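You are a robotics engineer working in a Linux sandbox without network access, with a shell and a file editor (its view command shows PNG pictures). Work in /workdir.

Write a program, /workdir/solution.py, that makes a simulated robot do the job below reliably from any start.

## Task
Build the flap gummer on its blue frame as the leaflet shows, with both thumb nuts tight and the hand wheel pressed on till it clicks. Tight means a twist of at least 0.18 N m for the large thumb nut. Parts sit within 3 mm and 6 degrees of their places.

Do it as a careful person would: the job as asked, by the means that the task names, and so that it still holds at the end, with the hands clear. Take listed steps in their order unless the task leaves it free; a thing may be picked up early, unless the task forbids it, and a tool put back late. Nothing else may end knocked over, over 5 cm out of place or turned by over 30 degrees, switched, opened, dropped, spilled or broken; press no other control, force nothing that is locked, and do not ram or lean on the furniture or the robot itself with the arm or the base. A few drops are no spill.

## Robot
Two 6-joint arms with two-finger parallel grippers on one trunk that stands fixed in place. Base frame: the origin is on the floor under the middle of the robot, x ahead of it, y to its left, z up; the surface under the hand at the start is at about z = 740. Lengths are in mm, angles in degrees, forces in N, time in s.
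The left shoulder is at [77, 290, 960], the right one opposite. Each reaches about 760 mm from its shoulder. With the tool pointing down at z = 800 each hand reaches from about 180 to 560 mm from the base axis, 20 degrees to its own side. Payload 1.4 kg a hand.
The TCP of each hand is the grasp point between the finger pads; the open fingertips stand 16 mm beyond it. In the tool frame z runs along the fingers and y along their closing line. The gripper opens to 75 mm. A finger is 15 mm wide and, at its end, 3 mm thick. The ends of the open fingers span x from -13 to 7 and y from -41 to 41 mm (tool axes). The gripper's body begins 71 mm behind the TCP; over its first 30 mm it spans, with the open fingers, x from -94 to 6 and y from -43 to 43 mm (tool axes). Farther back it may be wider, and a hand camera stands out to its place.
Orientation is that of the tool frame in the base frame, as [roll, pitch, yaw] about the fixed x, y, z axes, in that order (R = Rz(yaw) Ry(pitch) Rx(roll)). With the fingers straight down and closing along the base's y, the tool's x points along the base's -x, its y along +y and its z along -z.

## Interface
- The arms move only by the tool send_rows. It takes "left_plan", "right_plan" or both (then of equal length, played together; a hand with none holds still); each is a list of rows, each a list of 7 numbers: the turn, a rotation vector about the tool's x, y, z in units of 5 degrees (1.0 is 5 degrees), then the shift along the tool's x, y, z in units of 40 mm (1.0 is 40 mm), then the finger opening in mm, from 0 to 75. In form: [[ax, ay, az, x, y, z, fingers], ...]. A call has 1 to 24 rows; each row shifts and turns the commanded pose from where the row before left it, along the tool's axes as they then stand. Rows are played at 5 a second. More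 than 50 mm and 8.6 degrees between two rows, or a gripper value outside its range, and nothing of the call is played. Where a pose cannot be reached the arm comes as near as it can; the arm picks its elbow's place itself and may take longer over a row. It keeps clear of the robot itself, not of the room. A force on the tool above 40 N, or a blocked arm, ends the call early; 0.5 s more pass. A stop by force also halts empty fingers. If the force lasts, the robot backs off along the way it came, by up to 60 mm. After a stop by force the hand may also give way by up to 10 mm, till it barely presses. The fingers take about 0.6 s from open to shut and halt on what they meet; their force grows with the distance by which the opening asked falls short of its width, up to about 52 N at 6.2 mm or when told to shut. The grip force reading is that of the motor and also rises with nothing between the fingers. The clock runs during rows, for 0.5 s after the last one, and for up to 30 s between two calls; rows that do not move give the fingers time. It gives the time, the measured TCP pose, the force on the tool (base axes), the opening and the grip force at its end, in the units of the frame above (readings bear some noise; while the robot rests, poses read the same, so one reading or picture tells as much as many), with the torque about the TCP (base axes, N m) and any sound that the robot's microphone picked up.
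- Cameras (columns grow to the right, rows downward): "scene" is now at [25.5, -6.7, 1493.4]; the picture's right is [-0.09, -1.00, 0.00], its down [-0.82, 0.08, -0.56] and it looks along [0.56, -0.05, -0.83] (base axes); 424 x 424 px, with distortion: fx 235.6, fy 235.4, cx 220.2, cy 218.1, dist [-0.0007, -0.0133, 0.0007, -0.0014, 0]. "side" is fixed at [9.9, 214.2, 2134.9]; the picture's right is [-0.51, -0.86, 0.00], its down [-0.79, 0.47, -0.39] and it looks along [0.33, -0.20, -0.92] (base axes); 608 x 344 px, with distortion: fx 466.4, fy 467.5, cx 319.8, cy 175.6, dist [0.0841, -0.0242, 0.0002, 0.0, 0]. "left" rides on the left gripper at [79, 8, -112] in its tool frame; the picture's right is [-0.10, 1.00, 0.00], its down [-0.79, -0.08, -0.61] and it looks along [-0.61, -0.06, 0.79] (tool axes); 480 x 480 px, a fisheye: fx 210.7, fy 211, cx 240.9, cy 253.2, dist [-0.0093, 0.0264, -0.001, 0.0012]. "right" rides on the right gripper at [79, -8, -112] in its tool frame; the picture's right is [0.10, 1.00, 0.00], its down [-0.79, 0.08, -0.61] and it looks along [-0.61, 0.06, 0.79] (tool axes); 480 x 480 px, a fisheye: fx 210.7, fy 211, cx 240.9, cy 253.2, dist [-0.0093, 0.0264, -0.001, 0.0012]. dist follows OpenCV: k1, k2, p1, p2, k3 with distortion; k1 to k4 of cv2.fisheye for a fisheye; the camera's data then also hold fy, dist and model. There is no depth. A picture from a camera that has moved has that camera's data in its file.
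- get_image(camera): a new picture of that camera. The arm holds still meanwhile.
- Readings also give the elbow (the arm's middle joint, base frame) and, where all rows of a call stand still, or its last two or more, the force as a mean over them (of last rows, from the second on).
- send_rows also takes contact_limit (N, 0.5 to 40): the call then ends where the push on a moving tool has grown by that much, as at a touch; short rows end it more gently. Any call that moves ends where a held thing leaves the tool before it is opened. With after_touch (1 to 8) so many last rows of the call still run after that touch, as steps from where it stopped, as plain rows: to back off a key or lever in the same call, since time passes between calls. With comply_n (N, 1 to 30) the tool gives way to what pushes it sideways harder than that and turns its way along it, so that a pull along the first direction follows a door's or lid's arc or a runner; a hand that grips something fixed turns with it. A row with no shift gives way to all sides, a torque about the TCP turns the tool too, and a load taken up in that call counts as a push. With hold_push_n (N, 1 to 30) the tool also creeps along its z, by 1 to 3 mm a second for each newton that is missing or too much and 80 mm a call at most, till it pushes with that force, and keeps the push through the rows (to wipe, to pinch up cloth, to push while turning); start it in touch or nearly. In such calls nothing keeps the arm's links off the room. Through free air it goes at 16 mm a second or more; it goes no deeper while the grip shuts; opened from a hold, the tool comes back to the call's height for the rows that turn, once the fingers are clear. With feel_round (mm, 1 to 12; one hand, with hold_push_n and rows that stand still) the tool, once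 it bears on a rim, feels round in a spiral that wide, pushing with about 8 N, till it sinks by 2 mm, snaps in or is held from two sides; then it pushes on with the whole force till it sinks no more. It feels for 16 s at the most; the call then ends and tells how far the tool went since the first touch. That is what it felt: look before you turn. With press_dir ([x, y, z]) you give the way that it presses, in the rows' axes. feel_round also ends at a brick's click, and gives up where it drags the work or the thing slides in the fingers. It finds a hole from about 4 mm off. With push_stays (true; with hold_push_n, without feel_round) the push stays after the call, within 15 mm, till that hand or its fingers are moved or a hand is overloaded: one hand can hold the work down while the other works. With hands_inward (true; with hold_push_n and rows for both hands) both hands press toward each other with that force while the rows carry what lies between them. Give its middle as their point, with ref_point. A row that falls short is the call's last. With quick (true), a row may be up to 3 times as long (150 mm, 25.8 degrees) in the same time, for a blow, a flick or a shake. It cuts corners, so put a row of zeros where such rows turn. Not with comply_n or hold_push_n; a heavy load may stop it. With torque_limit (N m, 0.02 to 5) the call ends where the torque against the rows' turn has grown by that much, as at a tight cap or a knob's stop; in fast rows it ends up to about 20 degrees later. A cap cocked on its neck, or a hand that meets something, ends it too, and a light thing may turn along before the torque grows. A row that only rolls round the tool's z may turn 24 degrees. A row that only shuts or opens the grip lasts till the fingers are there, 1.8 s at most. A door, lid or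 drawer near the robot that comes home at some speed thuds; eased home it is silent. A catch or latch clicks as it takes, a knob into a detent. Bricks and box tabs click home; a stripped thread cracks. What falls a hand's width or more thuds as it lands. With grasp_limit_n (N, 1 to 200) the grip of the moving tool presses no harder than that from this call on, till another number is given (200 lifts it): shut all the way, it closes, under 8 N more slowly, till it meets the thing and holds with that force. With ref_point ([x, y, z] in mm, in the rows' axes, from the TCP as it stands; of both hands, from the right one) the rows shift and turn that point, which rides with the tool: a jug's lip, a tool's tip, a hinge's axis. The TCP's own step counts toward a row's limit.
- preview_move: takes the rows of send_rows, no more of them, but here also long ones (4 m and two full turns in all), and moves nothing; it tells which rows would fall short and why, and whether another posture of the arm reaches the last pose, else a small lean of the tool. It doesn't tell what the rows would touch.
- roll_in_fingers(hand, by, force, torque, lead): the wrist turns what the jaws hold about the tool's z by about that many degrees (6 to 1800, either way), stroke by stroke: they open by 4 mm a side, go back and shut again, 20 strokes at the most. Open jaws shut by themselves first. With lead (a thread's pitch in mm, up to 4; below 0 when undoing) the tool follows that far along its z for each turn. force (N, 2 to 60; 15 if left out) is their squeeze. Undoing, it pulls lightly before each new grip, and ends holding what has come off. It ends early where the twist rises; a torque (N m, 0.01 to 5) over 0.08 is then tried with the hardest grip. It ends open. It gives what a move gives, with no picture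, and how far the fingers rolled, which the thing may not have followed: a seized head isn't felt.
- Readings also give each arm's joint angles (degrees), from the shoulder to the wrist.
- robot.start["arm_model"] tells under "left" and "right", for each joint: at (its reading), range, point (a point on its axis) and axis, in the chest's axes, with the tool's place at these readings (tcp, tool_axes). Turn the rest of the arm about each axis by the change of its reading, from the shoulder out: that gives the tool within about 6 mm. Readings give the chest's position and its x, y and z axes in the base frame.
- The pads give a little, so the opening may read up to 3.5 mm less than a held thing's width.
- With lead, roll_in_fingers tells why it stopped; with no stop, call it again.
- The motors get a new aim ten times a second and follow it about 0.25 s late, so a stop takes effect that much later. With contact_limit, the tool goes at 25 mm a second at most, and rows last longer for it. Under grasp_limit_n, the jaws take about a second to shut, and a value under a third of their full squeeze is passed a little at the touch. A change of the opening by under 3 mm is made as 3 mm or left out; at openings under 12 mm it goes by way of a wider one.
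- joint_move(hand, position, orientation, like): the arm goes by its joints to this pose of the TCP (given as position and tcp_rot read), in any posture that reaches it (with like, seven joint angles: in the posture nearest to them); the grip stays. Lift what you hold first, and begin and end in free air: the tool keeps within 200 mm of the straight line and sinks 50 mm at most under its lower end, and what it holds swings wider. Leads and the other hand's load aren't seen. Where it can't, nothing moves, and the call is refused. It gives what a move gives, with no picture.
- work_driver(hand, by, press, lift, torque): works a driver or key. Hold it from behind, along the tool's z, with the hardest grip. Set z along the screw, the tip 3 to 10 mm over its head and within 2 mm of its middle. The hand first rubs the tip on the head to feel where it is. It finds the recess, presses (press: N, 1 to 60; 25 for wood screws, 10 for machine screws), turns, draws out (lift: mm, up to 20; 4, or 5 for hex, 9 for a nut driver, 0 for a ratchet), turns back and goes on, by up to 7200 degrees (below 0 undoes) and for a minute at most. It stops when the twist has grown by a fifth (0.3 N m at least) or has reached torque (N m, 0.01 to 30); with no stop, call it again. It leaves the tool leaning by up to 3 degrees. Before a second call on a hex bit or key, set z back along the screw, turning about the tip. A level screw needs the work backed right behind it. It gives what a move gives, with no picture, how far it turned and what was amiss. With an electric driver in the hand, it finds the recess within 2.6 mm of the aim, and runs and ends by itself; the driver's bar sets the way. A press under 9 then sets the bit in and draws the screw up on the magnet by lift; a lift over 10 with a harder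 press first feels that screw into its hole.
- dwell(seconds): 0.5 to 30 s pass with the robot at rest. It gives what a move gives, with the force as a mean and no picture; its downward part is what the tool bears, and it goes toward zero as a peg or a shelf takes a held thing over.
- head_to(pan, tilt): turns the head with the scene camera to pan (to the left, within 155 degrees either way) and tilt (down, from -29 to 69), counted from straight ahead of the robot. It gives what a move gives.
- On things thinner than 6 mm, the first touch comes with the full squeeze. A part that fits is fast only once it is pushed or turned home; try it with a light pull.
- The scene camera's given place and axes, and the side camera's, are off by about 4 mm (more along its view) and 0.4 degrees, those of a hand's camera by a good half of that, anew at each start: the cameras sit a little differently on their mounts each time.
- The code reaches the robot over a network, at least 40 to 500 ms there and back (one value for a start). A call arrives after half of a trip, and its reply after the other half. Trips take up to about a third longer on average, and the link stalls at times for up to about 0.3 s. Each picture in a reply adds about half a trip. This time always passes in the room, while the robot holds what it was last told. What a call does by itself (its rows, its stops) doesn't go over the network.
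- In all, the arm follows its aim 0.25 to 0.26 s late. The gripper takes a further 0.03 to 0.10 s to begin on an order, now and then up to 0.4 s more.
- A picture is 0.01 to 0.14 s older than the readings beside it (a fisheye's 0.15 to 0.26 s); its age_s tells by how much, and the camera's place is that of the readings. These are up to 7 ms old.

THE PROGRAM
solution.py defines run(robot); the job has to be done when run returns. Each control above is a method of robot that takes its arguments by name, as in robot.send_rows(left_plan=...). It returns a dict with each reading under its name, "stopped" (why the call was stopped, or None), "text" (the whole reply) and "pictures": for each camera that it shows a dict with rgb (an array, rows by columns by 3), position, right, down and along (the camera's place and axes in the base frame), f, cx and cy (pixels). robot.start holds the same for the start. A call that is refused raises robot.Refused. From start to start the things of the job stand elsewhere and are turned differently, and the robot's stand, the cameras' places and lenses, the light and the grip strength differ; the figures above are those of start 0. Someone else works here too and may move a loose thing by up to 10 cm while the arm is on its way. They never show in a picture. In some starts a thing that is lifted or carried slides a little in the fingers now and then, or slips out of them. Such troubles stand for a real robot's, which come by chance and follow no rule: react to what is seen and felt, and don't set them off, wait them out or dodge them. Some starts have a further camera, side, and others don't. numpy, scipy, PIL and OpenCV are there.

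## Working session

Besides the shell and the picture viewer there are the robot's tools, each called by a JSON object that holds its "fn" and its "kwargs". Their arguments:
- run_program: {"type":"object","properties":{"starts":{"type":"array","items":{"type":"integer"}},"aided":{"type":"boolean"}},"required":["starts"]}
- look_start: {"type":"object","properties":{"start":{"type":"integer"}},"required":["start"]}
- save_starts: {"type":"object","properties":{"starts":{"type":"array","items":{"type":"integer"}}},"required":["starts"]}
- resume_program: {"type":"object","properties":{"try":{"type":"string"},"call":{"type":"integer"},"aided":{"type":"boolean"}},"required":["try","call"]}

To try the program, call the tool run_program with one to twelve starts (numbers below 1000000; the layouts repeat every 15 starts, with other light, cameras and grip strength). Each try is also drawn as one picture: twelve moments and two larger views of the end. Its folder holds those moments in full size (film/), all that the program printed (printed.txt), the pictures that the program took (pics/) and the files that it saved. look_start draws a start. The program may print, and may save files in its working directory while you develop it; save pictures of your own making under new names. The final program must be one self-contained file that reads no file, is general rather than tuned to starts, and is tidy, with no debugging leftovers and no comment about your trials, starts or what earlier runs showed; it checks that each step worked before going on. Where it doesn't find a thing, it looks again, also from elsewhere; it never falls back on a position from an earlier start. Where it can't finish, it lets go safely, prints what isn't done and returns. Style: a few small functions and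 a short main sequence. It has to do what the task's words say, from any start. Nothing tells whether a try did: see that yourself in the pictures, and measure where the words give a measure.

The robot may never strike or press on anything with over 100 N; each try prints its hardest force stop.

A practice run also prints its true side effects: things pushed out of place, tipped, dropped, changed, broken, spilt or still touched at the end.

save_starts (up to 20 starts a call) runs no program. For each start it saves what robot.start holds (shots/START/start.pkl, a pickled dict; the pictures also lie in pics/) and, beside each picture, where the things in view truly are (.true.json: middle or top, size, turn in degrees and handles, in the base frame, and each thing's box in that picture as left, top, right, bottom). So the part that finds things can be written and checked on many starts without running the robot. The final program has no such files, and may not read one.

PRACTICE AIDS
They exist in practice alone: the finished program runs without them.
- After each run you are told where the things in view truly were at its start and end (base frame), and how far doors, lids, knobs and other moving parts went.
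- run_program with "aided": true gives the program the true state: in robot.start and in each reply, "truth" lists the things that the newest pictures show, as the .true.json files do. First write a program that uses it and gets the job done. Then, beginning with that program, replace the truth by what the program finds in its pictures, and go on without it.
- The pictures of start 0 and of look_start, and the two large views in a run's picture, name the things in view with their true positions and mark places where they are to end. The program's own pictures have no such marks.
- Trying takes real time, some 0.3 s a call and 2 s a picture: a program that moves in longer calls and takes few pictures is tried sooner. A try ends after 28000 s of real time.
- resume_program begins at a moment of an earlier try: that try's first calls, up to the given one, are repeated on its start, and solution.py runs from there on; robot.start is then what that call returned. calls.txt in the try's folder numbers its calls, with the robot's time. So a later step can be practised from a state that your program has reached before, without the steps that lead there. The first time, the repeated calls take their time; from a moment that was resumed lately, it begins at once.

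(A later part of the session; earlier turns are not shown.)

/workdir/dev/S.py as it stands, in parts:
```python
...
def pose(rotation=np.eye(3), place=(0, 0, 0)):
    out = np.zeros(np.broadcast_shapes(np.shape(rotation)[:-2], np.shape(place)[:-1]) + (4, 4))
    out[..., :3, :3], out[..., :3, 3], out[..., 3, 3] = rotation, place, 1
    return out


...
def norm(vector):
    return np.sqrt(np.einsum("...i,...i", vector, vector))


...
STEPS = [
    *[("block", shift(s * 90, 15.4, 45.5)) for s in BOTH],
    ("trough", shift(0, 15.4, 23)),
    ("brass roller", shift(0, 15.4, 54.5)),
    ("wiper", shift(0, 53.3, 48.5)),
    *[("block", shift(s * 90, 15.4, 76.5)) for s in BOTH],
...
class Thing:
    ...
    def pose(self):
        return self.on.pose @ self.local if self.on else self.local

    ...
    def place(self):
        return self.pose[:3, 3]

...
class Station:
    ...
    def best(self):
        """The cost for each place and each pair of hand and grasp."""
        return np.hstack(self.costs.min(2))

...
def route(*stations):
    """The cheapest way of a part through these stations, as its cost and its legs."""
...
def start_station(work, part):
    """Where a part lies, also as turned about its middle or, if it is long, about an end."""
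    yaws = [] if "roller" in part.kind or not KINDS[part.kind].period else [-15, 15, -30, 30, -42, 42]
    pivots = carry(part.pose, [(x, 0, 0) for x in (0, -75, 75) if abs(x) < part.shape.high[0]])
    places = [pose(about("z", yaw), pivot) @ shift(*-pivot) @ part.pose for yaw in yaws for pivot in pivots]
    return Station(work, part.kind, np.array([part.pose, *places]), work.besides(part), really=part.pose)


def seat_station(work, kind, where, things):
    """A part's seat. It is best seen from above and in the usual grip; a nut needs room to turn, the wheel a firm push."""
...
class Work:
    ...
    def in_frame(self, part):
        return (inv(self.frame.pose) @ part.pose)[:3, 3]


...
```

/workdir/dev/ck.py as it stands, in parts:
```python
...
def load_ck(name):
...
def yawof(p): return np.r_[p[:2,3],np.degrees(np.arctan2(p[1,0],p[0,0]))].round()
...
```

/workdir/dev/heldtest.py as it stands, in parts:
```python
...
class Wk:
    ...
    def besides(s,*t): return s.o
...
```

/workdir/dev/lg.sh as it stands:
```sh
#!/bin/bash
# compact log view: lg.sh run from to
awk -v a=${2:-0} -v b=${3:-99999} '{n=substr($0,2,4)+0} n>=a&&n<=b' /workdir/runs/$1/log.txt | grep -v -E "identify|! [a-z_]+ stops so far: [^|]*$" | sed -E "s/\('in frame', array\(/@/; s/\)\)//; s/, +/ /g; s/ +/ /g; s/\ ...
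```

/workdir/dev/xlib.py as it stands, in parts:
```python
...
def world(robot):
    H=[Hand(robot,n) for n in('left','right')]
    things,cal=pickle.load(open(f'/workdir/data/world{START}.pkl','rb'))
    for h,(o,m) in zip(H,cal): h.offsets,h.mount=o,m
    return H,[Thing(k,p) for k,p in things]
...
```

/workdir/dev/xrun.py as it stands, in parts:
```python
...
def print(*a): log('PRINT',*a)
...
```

```bash
cd /workdir && cat dev/ck.py; cat > /tmp/t.py <<'EOF'
from ck import *
w=world('50_1955.8')
print([(t.kind,t.place.round()) for t in w.loose])
part=[p for p in w.loose if p.kind=='nut'][0]
src=start_station(w,part);print('src',src.best().min(),route(src,src)[0])
st=seat_station(w,'nut',w.frame.pose@STEPS[13][1],w.besides(part));print('seat',st.best().min(),route(st,st)[0])
print([ (t.kind,round(norm(t.place-part.place))) for t in w.besides(part) if norm(t.place-part.place)<160], [norm((h.shoulder-part.place)[:2]) for h in w.hands])
EOF
./py /tmp/t.py
```

```text
from off import *
import os
import gzip
def load_ck(name):
    st=pickle.load(gzip.open(f'/workdir/data/ck/{name}.pkl','rb'))
    w=Work.__new__(Work);w.hands=[];w.things=[];w.mishaps=[];w.tours=1;w.__dict__.update(st['more']);w.bench=Bench.__new__(Bench);w.bench.__dict__=st['bench']
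    for d in st['hands']:
        h=Hand.__new__(Hand);h.__dict__.update(d);h.held=None;w.hands.append(h)
    for k,local,on in st['things']:
        t=Thing(k,local);w.things.append(t);w.frame=w.things[0]
        if on: t.on=w.frame
    return w
def yawof(p): return np.r_[p[:2,3],np.degrees(np.arctan2(p[1,0],p[0,0]))].round()
def showleg(l): return f"{l.hand.name[0]} w{l.grasp.width} t{np.degrees(np.arccos(-l.grasp.tool[2,2])):.0f} c{l.grasp.cost:.0f} {l.source[:2,3].round()}>{l.target[:2,3].round()}"Traceback (most recent call last):
  File "/tmp/t.py", line 2, in <module>
    w=world('50_1955.8')
      ^^^^^
NameError: name 'world' is not defined
```

```bash
cd /workdir && sed -i 's/w=world(/w=load_ck(/' /tmp/t.py && ./py /tmp/t.py; ls data/ck | grep ^50_ | sort -t_ -k2 -n | head -3
```

```text
[('nut', array([ 553., -183.,  740.])), ('fence', array([ 365., -226.,  740.])), ('fence', array([ 559., -408.,  740.])), ('table', array([ 696., -376.,  754.])), ('wheel', array([ 563., -303.,  740.]))]
src 0.48410161133628715 inf
seat 3.3547963792184943 15.872499755536605
[('frame', 118), ('nut', 153), ('wiper', 156), ('block', 80), ('block', 101), ('red roller', 152), ('wheel', 120), ('brass roller', 137), ('buffer', 145), ('cap', 127), ('trough', 127)] [np.float64(690.2580023911644), np.float64(506.57751767806155)]
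50_226.7.pkl
50_474.2.pkl
50_533.1.pkl
```

```bash
cd /workdir && grep -E "choose_tow|PULL|plan " runs/023_start50/log.txt | head -12 | cut -c1-220; cat src/i_frame.py; cat > /tmp/t.py <<'EOF'
from ck import *
for n in ('50_226.7','50_474.2'):
    w=load_ck(n);print(yawof(w.frame.pose),[(t.kind,t.place[:2].round().tolist(),w.in_frame(t)[:2].round().tolist()) for t in w.loose if t.kind=='nut'])
EOF
./py /tmp/t.py
```

```text
[ 105  226.7] choose_tow [ 567.  -66. -177.] > [456. -58. 123.] n 2 cost 14 way ['block', 'block', 'buffer'] 
[ 105  226.7] plan buffer 16.9 r w18 t0 c0 [332. -44.]>[ 360. -548.] q[-33.  45.   7. -53.   1.  65.] || r w18 t10 c0 [ 360. -548.]>[378.  -1.] q[ 34.  39. -10. -30.  11. -91.] 
[ 131  287.4] plan block 16.8 l w20.6 t0 c0 [400.  98.]>[356. 552.] q[ 47.  41.   9. -49.   0.  75.] || l w20.6 t10 c0 [356. 552.]>[395.  10.] q[-49.  40.  -6. -34.  10. -96.] 
[ 152  338.8] plan block 18.2 r w26.6 t30 c0 [ 401. -109.]>[ 472. -332.] q[-10.  38.  14. -65.  29.  69.] || r w20.6 t10 c0 [ 472. -332.]>[395.  10.] q[ 43.  46. -19. -37.  -1.  -9.] 
[ 173  384.6] PULL right pin [ 90.   35.4 123. ] by [-66.1 100.1] z [ -9.5  35.4 -43.7] y [55.1 14.8  0. ] q [  7.3  52.4 -20.1 -26.6  40.5 -78.7]
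[ 195  430.6] PULLED [ 567.  -66. -177.] want [509. -14. 154.] got [506. -34. 148.] pin off [  0.7 -11.9]
[ 195  430.6] choose_tow [506. -34. 148.] > [450. -72. 117.] n 1 cost 7 way [] 
[ 195  430.6] PULL right pin [-90.   35.4 123. ] by [-105.6  -56.9] z [  0.   36.6 -43.7] y [57. -0.  0.] q [  5.6  61.8 -38.  -29.1  40.8 -95.9]
[ 215  474.2] PULLED [506. -34. 148.] want [450. -72. 117.] got [476. -94. 108.] pin off [ 12.9 -21.8]
[ 215  474.2] choose_tow [476. -94. 108.] > [476. -94. 108.] n 0 cost 8 way ['buffer', 'nut'] 
[ 215  474.2] plan block 9.1 r w20.6 t10 c0 [ 475. -332.]>[ 490. -184.] q[ 16.  45. -12. -44.   2.   3.] 
[ 215  474.2] plan block 17.7 l w26.6 t0 c0 [357. 553.]>[372. 116.] q[-30.  42.   7. -48.   0.   2.] || r w20.6 t20 c0 [372. 116.]>[ 490. -184.] q[ 16.  36.   4. -61.   2.   3.] 


# ---------------------------------------------------------------- bringing the frame within reach

OUTLINE = np.array([(x, y, 0) for x in range(-105, 106, 15) for y in range(-70, 71, 14) if abs(x) == 105 or abs(y) == 70])
# The room that the hand wheel needs, and the friction of the frame on the bench: its force and its lever.
APRON = np.mgrid[105:171:13, -25:56:16, 0:1].reshape(3, -1).T
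DRAG, LEVER = 19.0, 107.0
# The frame is towed in straight strokes by one of its pins, which is free to turn between the fingers.
PULLS = [(shift(s * x, y, z), heading) for s in BOTH for x, y, z in ((66, -51.1, 77), (90, 35.4, 123))
         for heading in range(0, 360, 20)]
Tow = collections.namedtuple("Tow", "cost effort path strokes")


def trailing(pin, heading):
    """The frame's poses, in the axes of the first, while a pin is drawn along a straight line."""
    path, step = [np.eye(4)], about("z", heading) @ [20, 0, 0]
    for _ in range(6):
        at = (path[-1] @ pin)[:3, 3]
        lever = (at - path[-1][:3, 3]) * [1, 1, 0]
        swing = about("z", np.degrees(np.cross(lever, step)[2] / (LEVER ** 2 + lever @ lever)))
        path.append(pose(swing, at + step) @ shift(*-at) @ path[-1])
    return path


def swept(path, margin):
    """The frame's corners along a path, and with a margin at its end."""
    return [*carry(np.array(path), OUTLINE), carry(path[-1], OUTLINE + margin * np.sign(OUTLINE)), carry(path[-1], APRON)]


def in_the_way(work, path):
    chart = work.bench.covered(swept(path, 14), 12)
    return [part for part in work.loose if part.kind not in ("brass roller", "red roller", "table")
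            and work.bench.at(chart, part.corners).any()]


def from_shoulders(work, places):
    return (places[..., None, :] - [hand.shoulder for hand in work.hands]) * [1, 1, 0]


def awkwardness(work, sites, room):
    """A rough cost of building at these sites: seats far from the shoulders or near the trunk, the hand wheel's end
    turned away, the rollers' hand too far off, and too little room around."""
    kinds, seats = zip(*STEPS)
    places = carry(sites, np.array(seats)[:, :3, 3])
    rays = from_shoulders(work, places)
    reach, wheel = norm(rays), kinds.index("wheel")
    away = np.einsum("...ij,...j->...i", unit(rays[..., wheel, :, :]), sites[..., :3, 0])
    side = norm(from_shoulders(work, next(part.place for part in work.loose if part.kind == "brass roller"))).argmin()
    return (np.maximum(reach.min(-1) - 455, 0) @ [.2 if kind == "nut" else .015 for kind in kinds]
            + np.maximum(290 - places[..., 0].min(-1), 0) / 4
            + (40 * np.maximum(away + .1, 0) + np.maximum(reach[..., wheel, :] - 500, 0) / 6).min(-1)
            + np.maximum(reach[..., kinds.index("brass roller"), side] - 540, 0) / 5
            + 20 * np.exp(-work.bench.at(room, carry(sites, OUTLINE)).min(-1) / 10))


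def hindrance(work, site):
    """What the seats cost beyond the least with the frame here. The rollers cannot be set down on their way."""
    things, costs = [Thing("frame", site), *[thing for thing in work.things if thing.kind in ("rack", "rest")]], []
    for kind, seat in STEPS:
        goal = seat_station(work, kind, site @ seat, things)
        sources = [start_station(work, part) for part in work.loose if part.kind == kind and "roller" in kind]
        costs.append(route(*sources or [goal], goal)[0] - (22 if kind == "wheel" else 16))
    return np.clip(costs, 0, 200).sum() / 2


def distinct(tows):
    """The cheapest of the tows that end at about the same site, the cheapest first."""
    cells = {}
    for tow in sorted(tows, key=lambda tow: tow.cost):
        cells.setdefault(tuple((tow.path[-1][:2, [0, 3]] // [.25, 50]).ravel()), tow)
    return list(cells.values())


def tows(work):
    """Ways to tow the frame, from none to several strokes."""
    bench, start = work.bench, levelled("frame", work.frame.pose)
    fixed = [thing.corners for thing in work.things if thing.kind in ("rack", "rest", "table")]
    room, lane, litter = bench.room(fixed), bench.room(fixed, False), bench.covered([part.corners for part in work.loose], 12)
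    least = min(15, bench.at(lane, carry(start, OUTLINE)).min())
    pins, paths = np.array([[pin] for pin, _ in PULLS]), np.array([trailing(*pull) for pull in PULLS])
    found = beam = [Tow(awkwardness(work, start, room), 0, [start], [])]
    for _ in range(7):
        longer = []
        for tow in beam:
            ways = tow.path[-1] @ paths
            outlines, grips = carry(ways, OUTLINE), (ways @ pins)[..., :3, 3]
            able = (bench.at(lane, outlines).min(-1) >= least) & (norm(from_shoulders(work, grips)).min(-1) < 640) & (grips[..., 0] > 260)
            efforts = tow.effort + 4 + np.cumsum(np.where(able, .15 + .3 * bench.at(litter, outlines).any(-1), np.inf), 1)
            costs = efforts + awkwardness(work, ways, room)
            longer += [Tow(costs[i, n], efforts[i, n], [*tow.path, *ways[i, 1:n + 1]], [*tow.strokes, (pins[i, 0], ways[i, :n + 1])])
                       for i, n in np.argwhere(costs < tow.cost + 15) if n in (2, 4, 6)]
        beam = distinct(longer)[:80]
        found = found + beam
    return found[0], distinct(found[1:])


def tow_hold(work, pin, path):
    """The best hand for a stroke, and its tool's pose at the start; or None."""
    places, choices = (path @ pin)[:, :3, 3], []
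    for hand, yaw, tilt in itertools.product(work.hands, range(0, 360, 15), range(-40, 51, 10)):
        tools = pose(about("z", yaw) @ about("y", -tilt) @ DOWN, places) @ PAD
        if np.isfinite(cost := strain(hand, tools, 30).max()):
            cost += max(yielding(hand, tool, (DRAG + 2) * unit(places[-1] - places[0])) for tool in tools[[0, -1]])
            choices.append((cost + unlucky(work, tools).max(), hand, tools))
    for cost, hand, tools in sorted(choices, key=lambda choice: choice[0]):
        if np.isfinite(cost) and all(np.isfinite(crowding(hand, tool, 26, [Thing("frame", where), *work.besides(work.frame)], 2))
                                     for tool, where in zip(tools[::2], path[::2])):
            return hand, tools[0]


def choose_tow(work):
    """The tow after which the frame is best put together."""
    stay, others = tows(work)
    best = stay.cost + hindrance(work, stay.path[0]), stay
    for tow in others[:40]:
        cost = tow.cost + 1.5 * len(in_the_way(work, tow.path))
        if cost < best[0] and (cost := cost + hindrance(work, tow.path[-1])) < best[0] and tow_hold(work, *tow.strokes[0]):
            best = cost, tow
    return best[1]


def take_pin(work, hand, hold):
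    """Shuts the fingers on a pin; hold is the tool's pose in the frame's axes."""
    hand.opening = 26
    travel(work, hand, shift(z=60) @ work.frame.pose @ hold)
    see_frame(work, hand.look(), 15)
    hand.move(shift(z=30) @ work.frame.pose @ hold, .5)
    see_frame(work, hand.look())
    goal = work.frame.pose @ hold
    lower(hand, goal)
    hand.settle(goal, goal[:3, 3], np.array([3, 3, 3, 1.2, 1.2, 1.5]), tries=3)
    hand.grip(0)


def drag(work, hand, pin, path):
    """Tows the frame by the gripped pin, leading the soft joints by what the friction takes."""
    start, learned = hand.pose, np.zeros(6)
    for before, after in [*zip(path, path[1:]), path[-2:], path[-2:]]:
        if not hand.gripping:
            raise Trouble("the pin is not between the fingers")
        step = np.r_[(after - before)[:3, 3], LEVER * np.radians(difference(before, after)[2])]
        goal = shift(*((after - path[0]) @ pin)[:3, 3]) @ start
        joints = hand.nearest(goal)
        hand.lead = learned + hand.give(joints, goal[:3, 3], DRAG * unit(step)[:3])
        hand.glide([joints], .3, False)
        learned = np.clip(learned + .4 * (joints - hand.joints), -8, 8)
        work.frame.put(shift(*(hand.pose - goal)[:2, 3]) @ after)


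def pull(work, pin, path):
    """Tows the frame by one stroke and looks where it has got to."""
    hand, tool = tow_hold(work, pin, path) or (None, None)
    if hand:
        try:
            take_pin(work, hand, inv(path[0]) @ tool)
            drag(work, hand, pin, levelled("frame", work.frame.pose) @ inv(path[0]) @ path)
        except Trouble:
            work.mishaps.append(hand.pose)
        release(hand, 70 * UP)
        see_frame(work, hand.look(), 20)


def bring_frame(work):
    """Clears a way and tows the frame to where the hands can work on it."""
    for _ in range(12):
        tow = choose_tow(work)
        work.reserved = swept(tow.path, 25)
        if not tow.strokes:
            break
        for part in sorted(in_the_way(work, tow.path), key=lambda part: norm(part.place)):
            with contextlib.suppress(Trouble):
                if part in work.things:
                    set_aside(work, part, tow.path[-1])
        try:
            pull(work, *tow.strokes[0])
        except Trouble:
            take_stock(work, "brass roller")
    work.reserved = swept([work.frame.pose], 25)
[ 567.  -66. -177.] [('nut', [553.0, -183.0], [21.0, 116.0]), ('nut', [498.0, -444.0], [91.0, 373.0])]
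[476. -94. 108.] [('nut', [553.0, -183.0], [-109.0, -45.0]), ('nut', [498.0, -444.0], [-340.0, 88.0])]
```

```bash
cd /workdir && for s in 51 50 64 45; do a=$(grep "CHECKPOINT 14" runs/023_start$s/log.txt | cut -c2-5); b=$(grep "CHECKPOINT 15" runs/023_start$s/log.txt | cut -c2-5); echo "=== $s"; N=200 W=120 dev/lg.sh 023_start$s $a ${b:-9999} | grep -E "plan|rub|thread|feel|along|heard|push_home|dip|PRINT" | sed -E 's/^[0-9]+ rub \[([^]]*)\] F \[([^ ]*) .*/(\1|\2)/' | tr '\n' ' ' | cut -c1-2600; echo; done
```

```text
=== 51
1025 plan wheel 15.3 r w54 t40 c0 [413 -468]>[414 -148] q[-6 49 13 -46 50 -85]  1046 dip 10.0 went 10.9 F [-0.2 0.7 -0.4] 1047 dip 10.0 went 0.7 F [0.9 0.3 1.9] 1047 along sight -2.6 1047 feel_height  (118 14.2 54.6|0.5) (117.3 14.6 54.6|3.6) (117.3 15 55.1|3.5) (117.1 14.9 54.4|3.8) (117.2 15.4 58.8|4) (117.1 16.5 52.7|3.9) (116.9 16.7 54.7|3.9) (117 16.4 53.8|5.5) (117.1 16 56|3) (116.9 17.7 51.9|4.1) (117 16.1 53.2|2.9) 1063 thread False  1072 dip 10.0 went 9.8 F [0.5 0.5 -1.2] 1073 dip 10.0 went 3.2 F [-1.1 0.1 1.1] 1073 along sight 0.8 1073 feel_height  (118.6 16 55.6|3.5) (118.3 16 55.6|4.6) (118.3 15.7 55.9|4) (118.6 16.3 53.6|4.5) (118.6 16.1 55.7|3.5) (118.1 17.2 52.1|5.5) (118.2 17.4 56.4|3.5) (118 17.1 51.8|4.2) (118.2 15 55.2|3.3) (118.2 18.7 51.8|5.2) (118.3 16.6 52.1|3.7) 1089 thread False  1100 dip 10.0 went 12.0 F [-1.0 0.6 -0.4] 1101 dip 10.0 went 1.2 F [0.5 -0.3 2.1] 1101 along sight -0.2 1101 feel_height  (114.6 12.9 54.2|-0.2) 1110 thread True  (106.4 12.6 53.9|0.3) (104.5 12.4 54.1|8.1) (102.8 12.3 54.6|12.4) (102 12.5 54.8|16.8) 1115 ! send_rows heard: snap (100.3 12.1 54.6|21.7) 1115 push_home True  1118 plan table 15.6 r w56 t0 c0 [521 -396]>[369 -39] q[43 43 -8 -35 2 46]  

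=== 50
926 plan nut inf  926 plan wheel 19.5 r w54 t50 c0 [563 -303]>[428 1] q[61 70 -33 -35 -55 29]  948 dip 10.0 went 12.4 F [-0.4 -0.4 -0.9] 949 dip 10.0 went 1.0 F [-1.1 -3.0 2.6] 949 along sight 0.5 949 feel_height  (108.3 15.1 54.9|4) 954 thread True  (103.4 14.6 54.2|4.8) (101.4 14.3 54|5.7) (100.1 14.1 53.9|12.4) (98.6 14 53.1|16.6) 959 ! send_rows heard: snap (96.5 14 53.2|21.7) 959 push_home True  962 plan table 36.3 r w56 t50 c0 [696 -376]>[420 -448] q[-6 41 24 -73 -49 -80] || r w56 t0 c0 [420 -448]>[515 -87] q[21  

=== 64
941 plan wheel 15.5 r w54 t30 c0 [391 -483]>[420 -230] q[-17 63 -5 -27 54 -49]  960 dip 10.0 went 8.1 F [-2.6 2.6 0.9] 961 dip 10.0 went 1.9 F [-2.3 1.0 2.2] 961 along sight -1.9 961 feel_height  (117.4 15.2 54.8|2.6) (116.9 15.2 54.8|4.7) (116.5 15.2 55|5.8) (116.5 14.7 54.1|3.1) (116.6 15.6 58.4|3.7) (116.4 16.9 52.2|4.3) (111.7 15.3 54.7|0.7) 971 thread True  (105.6 14.6 53.4|2.2) (103.8 14.9 53.4|7.7) (102.8 15.3 53.5|11.6) (101.2 14.6 53.8|15.1) 976 ! send_rows heard: snap (99.6 14.1 53.5|17.6) 976 push_home True  979 plan table 16.0 r w56 t0 c0 [549 -434]>[359 -125] q[37 29 14 -47 2 60]  

=== 45
1216 plan wheel 20.5 r w54 t45 c0 [405 -484]>[418 53] q[27 58 -13 -58 57 21]  1247 dip 10.0 went 9.5 F [-2.9 -0.9 0.1] 1248 dip 10.0 went 1.2 F [-3.3 -1.5 1.6] 1248 along sight 1.3 1248 feel_height  (129.9 12.8 66.1|11) (129.6 12.7 66.2|11.7) (129.7 12.7 66.4|9.2) (129.5 12.6 65.3|10.8) (129.7 12.7 66.4|11.4) (129.7 12.7 65|12.6) (128.7 4.4 122.3|11.1) (120 10.7 105.5|1.7) (118.2 8.4 89.2|5.6) (119 8.4 87.7|3.3) (119.1 8.6 86|3.9) (118.8 7.9 83.8|4.4) (118.2 7.5 82.5|9.8) (118.5 6.9 81.7|11.2) 
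```

```bash
cd /workdir; wc -l src/*.py; cat src/a_geometry.py src/b_shapes.py src/b_things.py
```

```text
    86 src/a_geometry.py
   150 src/b_shapes.py
    97 src/b_things.py
   189 src/c_vision.py
   211 src/d_arm.py
   291 src/e_finding.py
   186 src/f_planning.py
   346 src/g_handling.py
    88 src/h_survey.py
   179 src/i_frame.py
   121 src/j_fasten.py
    94 src/k_main.py
  2038 total
"""Builds the flap gummer with two soft arms, guided by the hand cameras. Lengths in mm, angles in degrees."""
import collections
import contextlib
import functools
import itertools

import cv2
import numpy as np
from scipy.optimize import least_squares
from scipy.spatial import ConvexHull
from scipy.spatial.transform import Rotation

BENCH = 740.0
FIRM = 200
DOWN = np.diag([-1.0, 1, -1])
UP = np.array([0.0, 0, 1])


class Trouble(Exception):
    """A step did not work out, but may be tried again."""


class Unfinished(Exception):
    """The job cannot be finished."""


# ---------------------------------------------------------------- geometry

def turn(vector):
    return Rotation.from_rotvec(np.array(vector, float), degrees=True).as_matrix()


def rotvec(rotation):
    return Rotation.from_matrix(rotation[..., :3, :3]).as_rotvec(degrees=True)


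def about(axis, angle):
    return turn(np.multiply.outer(angle, np.eye(3)["xyz".index(axis)]))


def pose(rotation=np.eye(3), place=(0, 0, 0)):
    out = np.zeros(np.broadcast_shapes(np.shape(rotation)[:-2], np.shape(place)[:-1]) + (4, 4))
    out[..., :3, :3], out[..., :3, 3], out[..., 3, 3] = rotation, place, 1
    return out


def shift(x=0, y=0, z=0):
    return pose(place=(x, y, z))


def on_bench(x, y, yaw):
    return pose(about("z", yaw), np.stack(np.broadcast_arrays(x, y, BENCH), -1))


def nudge(six):
    """The pose for a rotation vector and a shift."""
    return pose(turn(six[:3]), six[3:])


def difference(a, b):
    """The rotation vector and shift, in a's axes, that lead from a to b."""
    step = inv(a) @ b
    return np.concatenate([rotvec(step), step[..., :3, 3]], -1)


def carry(where, points):
    return np.asarray(points) @ np.swapaxes(where[..., :3, :3], -1, -2) + where[..., None, :3, 3]


def unit(vector):
    return vector / (norm(vector)[..., None] + 1e-12)


def norm(vector):
    return np.sqrt(np.einsum("...i,...i", vector, vector))


def line(a, b, step=12.0):
    """Poses on the straight way from a to b, without a."""
    six = difference(a, b)
    count = int(max(norm(six[3:]) / step, norm(six[:3]) / 4)) + 1
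    return [a @ nudge(six * (i + 1) / count) for i in range(count)]


inv = np.linalg.inv


# ---------------------------------------------------------------- shapes

# Red against blue, green against purple, and lightness, all relative to the bench; nan stands for any.
ANY = np.nan
COLOURS = dict(bench=(0, 0, 0), blue=(-.55, -.05, ANY), bronze=(.95, -.1, ANY), brass=(.8, .15, ANY),
               red=(.75, -.4, ANY), orange=(1, -.28, ANY), yellow=(1.1, .25, ANY), wood=(.55, -.08, ANY),
               cream=(.1, 0, 1), steel=(0, 0, ANY), black=(0, 0, -1), hole=(ANY, ANY, -2), finger=(0, 0, -1))
TINTS = np.array(list(COLOURS.values()), float)
FINGER = list(COLOURS).index("finger")


class Solid:
    """A convex solid between two rings of corners."""

    def __init__(self, lower, upper, colour, bevel=0.0):
        count = len(lower)
        self.colour, self.bevel = list(COLOURS).index(colour), bevel
        self.corners = c = np.vstack([lower, upper]).astype(float)
        i = np.arange(count)
        j = (i + 1) % count
        lids = [np.cross(c[k + 1] - c[k], c[k + count // 2 + 1] - c[k]) for k in (0, count)]
        normals, anchors = unit(np.vstack([np.cross(c[j] - c[i], c[i + count] - c[i]), *lids])), c[np.r_[i, 0, count]]
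        self.normals = normals * np.sign(((anchors - c.mean(0)) * normals).sum(1))[:, None]
        self.offsets = (self.normals * anchors).sum(1)
        self.faces = [*c[np.c_[i, j, j + count, i + count]], c[:count], c[count:]]
        self.edges = c[np.c_[np.r_[i, i + count, i], np.r_[j, j + count, i + count]]]
        self.sides = self.normals[np.c_[np.r_[i, i, i], np.r_[0 * i + count, 0 * i + count + 1, (i - 1) % count]]]


class Shape:
    """Some solids, with points along their edges."""

    def __init__(self, *solids, step=2.0):
        self.solids = solids
        self.normals, self.offsets, self.corners, edges, sides = (
            np.concatenate([getattr(solid, name) for solid in solids])
            for name in ("normals", "offsets", "corners", "edges", "sides"))
        self.low, self.high = self.corners.min(0), self.corners.max(0)
        self.middle, self.radius = (self.low + self.high) / 2, norm(self.high - self.low) / 2
        self.first = np.cumsum([0] + [len(solid.offsets) for solid in solids[:-1]])
        along = edges[:, 1] - edges[:, 0]
        counts = np.ceil(norm(along) / step).astype(int) * (norm(along) > .5)
        edge = np.repeat(np.arange(len(edges)), counts)
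        share = np.concatenate([(np.arange(count) + .5) / count for count in counts if count])
        self.points = edges[edge, 0] + share[:, None] * along[edge]
        self.tangents, self.sides = unit(along[edge]), sides[edge]
        self.bevels = np.concatenate([[solid.bevel] * len(solid.edges) for solid in solids])[edge]

    def outline(self, eye):
        """Points, directions and bevels of the edges that would show from eye if nothing hid them."""
        facing = np.einsum("ijk,ik->ij", self.sides, eye - self.points) > 0
        rim, both, flat = facing[:, 0] ^ facing[:, 1], self.sides.sum(1), self.sides.prod(1).sum(1)
        outward = unit(np.cross(self.tangents, eye - self.points))
        outward = np.where(rim[:, None], outward * np.sign((outward * both).sum(1))[:, None], unit(both))
        points = self.points + self.bevels[:, None] * (outward - both / (1 + flat)[:, None])
        shown = rim | (facing.all(1) & (flat < .8))
        return points[shown], self.tangents[shown], self.bevels[shown]


def span(size):
    return (-size, size) if np.isscalar(size) else size


def prism(x, outline, colour, bevel=0.0):
    return Solid(*[[(end, y, z) for y, z in outline] for end in span(x)], colour, bevel)


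def box(x, y, z, colour, bevel=0.0):
    y, z = span(y), span(z)
    return prism(x, [(y[0], z[0]), (y[1], z[0]), (y[1], z[1]), (y[0], z[1])], colour, bevel)


def circle(radius):
    count = 12 if radius < 5 else 24
    angles = np.arange(count) * 2 * np.pi / count
    return np.c_[np.cos(angles), np.sin(angles)] * radius * 2 / (1 + np.cos(np.pi / count))


def peg(x, y, z, radius, colour):
    return Solid(*[[(x + u, y + v, end) for u, v in circle(radius)] for end in z], colour)


def hole(x, y, z, radius):
    return peg(x, y, (z - .3, z + .1), radius, "hole")


def axle(x, radius, colour="steel"):
    return prism(x, circle(radius), colour)


def frame_end(s):
    """Posts, lugs, pins and stud at one end of the frame: x runs along the rollers, y from the label to the back."""
    x, base, top = (s * 83.4, s * 96.7), 21.8, 108
    outlines = ([(-14.5, base), (5.3, base), (5.3, 105), (2.3, top), (-14.5, top)],
                [(25.5, base), (45.3, base), (45.3, top), (28.5, top), (25.5, 105)],
                [(45.3, base), (48.8, base), (48.8, 58), (45.3, 61)],
                [(57.8, base), (67.3, base), (67.3, 60), (60.8, 60), (57.8, 57)])
    blocks = ((x, (5.3, 25.5), 45), (x, (48.8, 57.8), 48.5), ((s * 59.2, s * 72.5), (-61, -15.9), 64),
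              ((s * 42.4, s * 58), (-13.6, -10.8), 26), ((s * 42.4, s * 58), (41.5, 45.2), 26),
              ((s * 77.1, s * 80.6), (.3, 30), 26))
    pins = ((90, 35.4, (top, 136.5), 2.9), (90, -4.6, (top, 120), 2.5),
            (66, -51.1, (64, 83.6), 2.5), (66, -23.1, (64, 83.6), 2.5))
    return ([prism(x, outline, "blue") for outline in outlines]
            + [box(u, v, (base, height), "blue") for u, v, height in blocks]
            + [peg(s * u, v, z, radius, "steel") for u, v, z, radius in pins])


def finger(s, gap, more=0.0, colour="finger"):
    """One finger in the tool's axes, grown by more."""
    rings = [[(x, s * (gap / 2 + y), z) for x, y in ((back - more, -more), (5.5 + more, -more),
                                                     (5.5 + more, thick + more), (back - more, thick + more))]
             for z, back, thick in ((16 + more, -5, 3), (-10, -26, 9), (-35, -45, 20), (-52, -83, 28), (-64, -90, 28))]
    return [Solid(a, b, colour) for a, b in zip(rings, rings[1:])]


@functools.lru_cache
def finger_points(gap):
    return Shape(*finger(-1, gap), *finger(1, gap), step=7).points


BOTH = (-1, 1)
PALM = [box((-90, 3), 44, (-90, -68), "finger"), peg(-44, 0, (-250, -90), 30, "finger")]
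CAMERA = Solid(*[[(x, y, z) for x, z in ((90, -102), (106, -124), (84, -141), (67, -120))] for y in (-22, 22)], "finger")
HOUSING = Shape(*PALM, CAMERA, box((-45, -12), 22, (-90, -68), "finger"), box((3, 70), 15, (-140, -120), "finger"), step=16).points
SHAPES = {
    "frame": Shape(box(105, (-69.5, 71.2), (0, 21.8), "blue", 2.4), *frame_end(-1), *frame_end(1), step=2.5),
    "block": Shape(box(10.3, 5.4, (0, 4), "bronze"),
                   *[prism(10.3, [(s * 5.4, 0), (s * 9.6, 0), (s * 9.6, 30.6), (s * 7, 30.6), (s * 5.4, 29)], "bronze")
                     for s in BOTH],
                   *[box((t * 7.6, t * 10.3), (s * 9.6, s * 13.3), (0, 30.6), "bronze") for s in BOTH for t in BOTH]),
    "trough": Shape(box(74.5, 23.5, (0, 1.5), "steel"), *[box(75.8, (s * 23.5, s * 25), (0, 22.8), "steel") for s in BOTH],
                    *[box((s * 74.3, s * 75.8), 23.5, (0, 22.8), "steel") for s in BOTH]),
    "brass roller": Shape(axle(69, 17, "brass"), axle(78.2, 7.6), axle(102.8, 4.9), axle((102, 106), 7.3),
                          axle((106, 119), 3.7)),
    "red roller": Shape(axle(69, 13.9, "red"), axle(78.2, 7.6), axle(102.8, 4.9)),
    "wiper": Shape(box(100, 4.05, (0, 22), "steel"), box(81.5, (-20.25, -4.05), (5, 6.6), "yellow")),
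    "cap": Shape(box(11, 28.9, (0, 8.4), "steel"), hole(0, -20, 8.4, 3.35), hole(0, 20, 8.4, 3.35)),
    "buffer": Shape(peg(0, 0, (0, 9.3), 9, "black"), hole(0, 0, 9.3, 3.3)),
    "nut": Shape(peg(0, 0, (0, 12.1), 12.5, "brass"), hole(0, 0, 12.1, 2.95)),
    "wheel": Shape(peg(0, 0, (15, 23), 27, "black"), peg(0, 0, (0, 15), 9, "black"), peg(0, 0, (22, 23.2), 6, "brass")),
    "table": Shape(box(79.9, 28, (0, 5.8), "cream"), *[hole(s * 66, t * 14, 5.8, 3.4) for s in BOTH for t in BOTH]),
    "fence": Shape(box(7, 25.8, (0, 15.6), "orange"), hole(0, -14, 15.6, 3.4), hole(0, 14, 15.6, 3.4)),
    "mount": Shape(box((-60, 183), 435, (0, 160), "black"), step=20),
    "rest": Shape(*[box((s * 42, s * 54), 37, (0, 14), "wood") for s in BOTH]),
    "rack": Shape(box(100, 74.5, (0, 3.6), "wood"),
                  *[box((s * 83.5, s * 93.5), (y + t * 5, y + t * 15), (3.6, 29), "wood")
                    for s in BOTH for t in BOTH for y in (-40, 40)]),
}



# ---------------------------------------------------------------- the kit

# count: how many there are. rest: the height of the shape's origin when it lies ready. level, colour: where in the
# shape it is sought, and what shows there. period: the turn after which it looks the same (0: round). weight: in N.
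# grips: the usual one first. gates: the heights in the frame at which it enters a fit. squeeze: the grip's force.
Kind = collections.namedtuple("Kind", "count rest level colour period weight grips gates squeeze", defaults=(0, (), (), FIRM))
# The axis that the fingers close along, the width there, the height of the pads, the lowest level for the fingertips,
# how far along the part they may be from its middle, and where across it they close.
Grip = collections.namedtuple("Grip", "axis width height lowest reach across", defaults=(0, 0))
KINDS = {
    "frame": Kind(1, 0, 21.8, "blue", 360),
    "block": Kind(4, 0, 15, "bronze", 180, .8, [Grip("x", 20.6, 24, 1), Grip("y", 26.6, 24, 1)], [106]),
    "trough": Kind(1, 0, 22.8, "steel", 180, 1, [Grip("y", 50, 14, 6, 60), Grip("x", 2.5, 18, 13, 0, 75)], [110, 78, 28]),
    "brass roller": Kind(1, 25, 0, "brass", 360, 5.3, [Grip("y", 34, -2, -12, 20)], [114, 81]),
    "wiper": Kind(1, 0, 6.6, "yellow", 360, 1.5, [Grip("y", 8.2, 15, 13, 40)], [103, 59]),
    "red roller": Kind(1, 25, 0, "red", 180, 1.5, [Grip("y", 27.8, -1, -12, 40)], [114]),
    "cap": Kind(2, 0, 8.4, "steel", 180, .6, [Grip("y", 57.8, 4, 0), Grip("x", 22, 4, 0, 18)], [137, 120]),
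    "buffer": Kind(2, 0, 9.3, "black", 0, 0, [Grip("y", 18, 4, 0)], [137], 11),
    "nut": Kind(2, 0, 12.1, "brass", 0, .4, [Grip("y", 25, 6, 0)], [137]),
    "wheel": Kind(1, 0, 23, "black", 0, .5, [Grip("y", 54, 19, 2)]),
    "table": Kind(1, 14, 5.8, "cream", 180, .7, [Grip("y", 56, 3, -1, 66)], [83.6]),
    "fence": Kind(2, 0, 15.6, "orange", 180, .2, [Grip("y", 51.6, 6, 0), Grip("x", 14, 6, 0, 16)], [83.6]),
}
# Parts so small that a picture does not tell how far away they are.
SMALL = ("cap", "buffer", "nut", "fence")
# How the parts may come to lie after a fall, as turns of their shapes.
FALLS = {"block": [(90, 0, 0), (0, 90, 0), (180, 0, 0)], "fence": [(0, 90, 0)], "buffer": [(90, 0, 0)], "nut": [(90, 0, 0)],
         "wheel": [(40, 0, 0), (180, 0, 0)], "table": [(0, 0, 0)], "brass roller": [(0, 0, 0)], "red roller": [(0, 0, 0)]}
# The leaflet's steps: each part with its seat in the frame's axes.
STEPS = [
    *[("block", shift(s * 90, 15.4, 45.5)) for s in BOTH],
    ("trough", shift(0, 15.4, 23)),
    ("brass roller", shift(0, 15.4, 54.5)),
    ("wiper", shift(0, 53.3, 48.5)),
    *[("block", shift(s * 90, 15.4, 76.5)) for s in BOTH],
    ("red roller", shift(0, 15.4, 85.5)),
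    *[("cap", shift(s * 90, 15.4, 108.5)) for s in BOTH],
    *[("buffer", shift(s * 90, 35.4, 117.2)) for s in BOTH],
    *[("nut", shift(s * 90, 35.4, 127)) for s in BOTH],
    ("wheel", pose(about("y", 90), (106, 15.4, 54.5))),
    ("table", shift(0, -37.1, 64)),
    *[("fence", shift(s * 66, -37.1, 69.8)) for s in BOTH],
]


class Thing:
    """A thing on the bench, or one that rides on a hand or on the frame."""

    def __init__(self, kind, where):
        self.kind, self.shape, self.on, self.local = kind, SHAPES[kind], None, where

    @property
    def pose(self):
        return self.on.pose @ self.local if self.on else self.local

    @property
    def place(self):
        return self.pose[:3, 3]

    @property
    def corners(self):
        return carry(self.pose, self.shape.corners)

    def put(self, where, on=None):
        self.on, self.local = on, inv(on.pose) @ where if on else where


@functools.lru_cache
def symmetries(kind):
    """The turns that leave a part as it was."""
    period = KINDS[kind].period or 15
    rolls = np.arange(0, 360, 15) if "roller" in kind else [0]
    return pose(about("z", np.arange(0, 360, period))[:, None] @ about("x", rolls)).reshape(-1, 4, 4)


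def alike(kind, where, wanted):
    """Of the poses that are as good as where, the one that is turned most like wanted."""
    poses = where @ symmetries(kind)
    return poses[(poses * wanted)[:, :3, :3].sum((1, 2)).argmax()]


def stances(kind):
    """The ways a thing may rest on the bench; in the first it lies ready."""
    shape, fallen = SHAPES[kind], [turn(fall) for fall in FALLS.get(kind, ())]
    return [shift(z=KINDS[kind].rest), *[pose(r, [*-r[:2] @ shape.middle, -(shape.corners @ r[2]).min()]) for r in fallen]]


def levelled(kind, where):
    """The pose of a thing that rests on the bench, nearest to a measured one."""
    ways = (np.array(stances(kind))[:, None] @ symmetries(kind)).reshape(-1, 4, 4)
    flat = where @ inv(ways)
    yaws = np.degrees(np.arctan2(flat[:, 1, 0] - flat[:, 0, 1], flat[:, 0, 0] + flat[:, 1, 1]))
    poses = on_bench(0, 0, yaws) @ ways
    poses[:, :2, 3] = where[:2, 3]
    return poses[norm(difference(where, poses)).argmin()]
```

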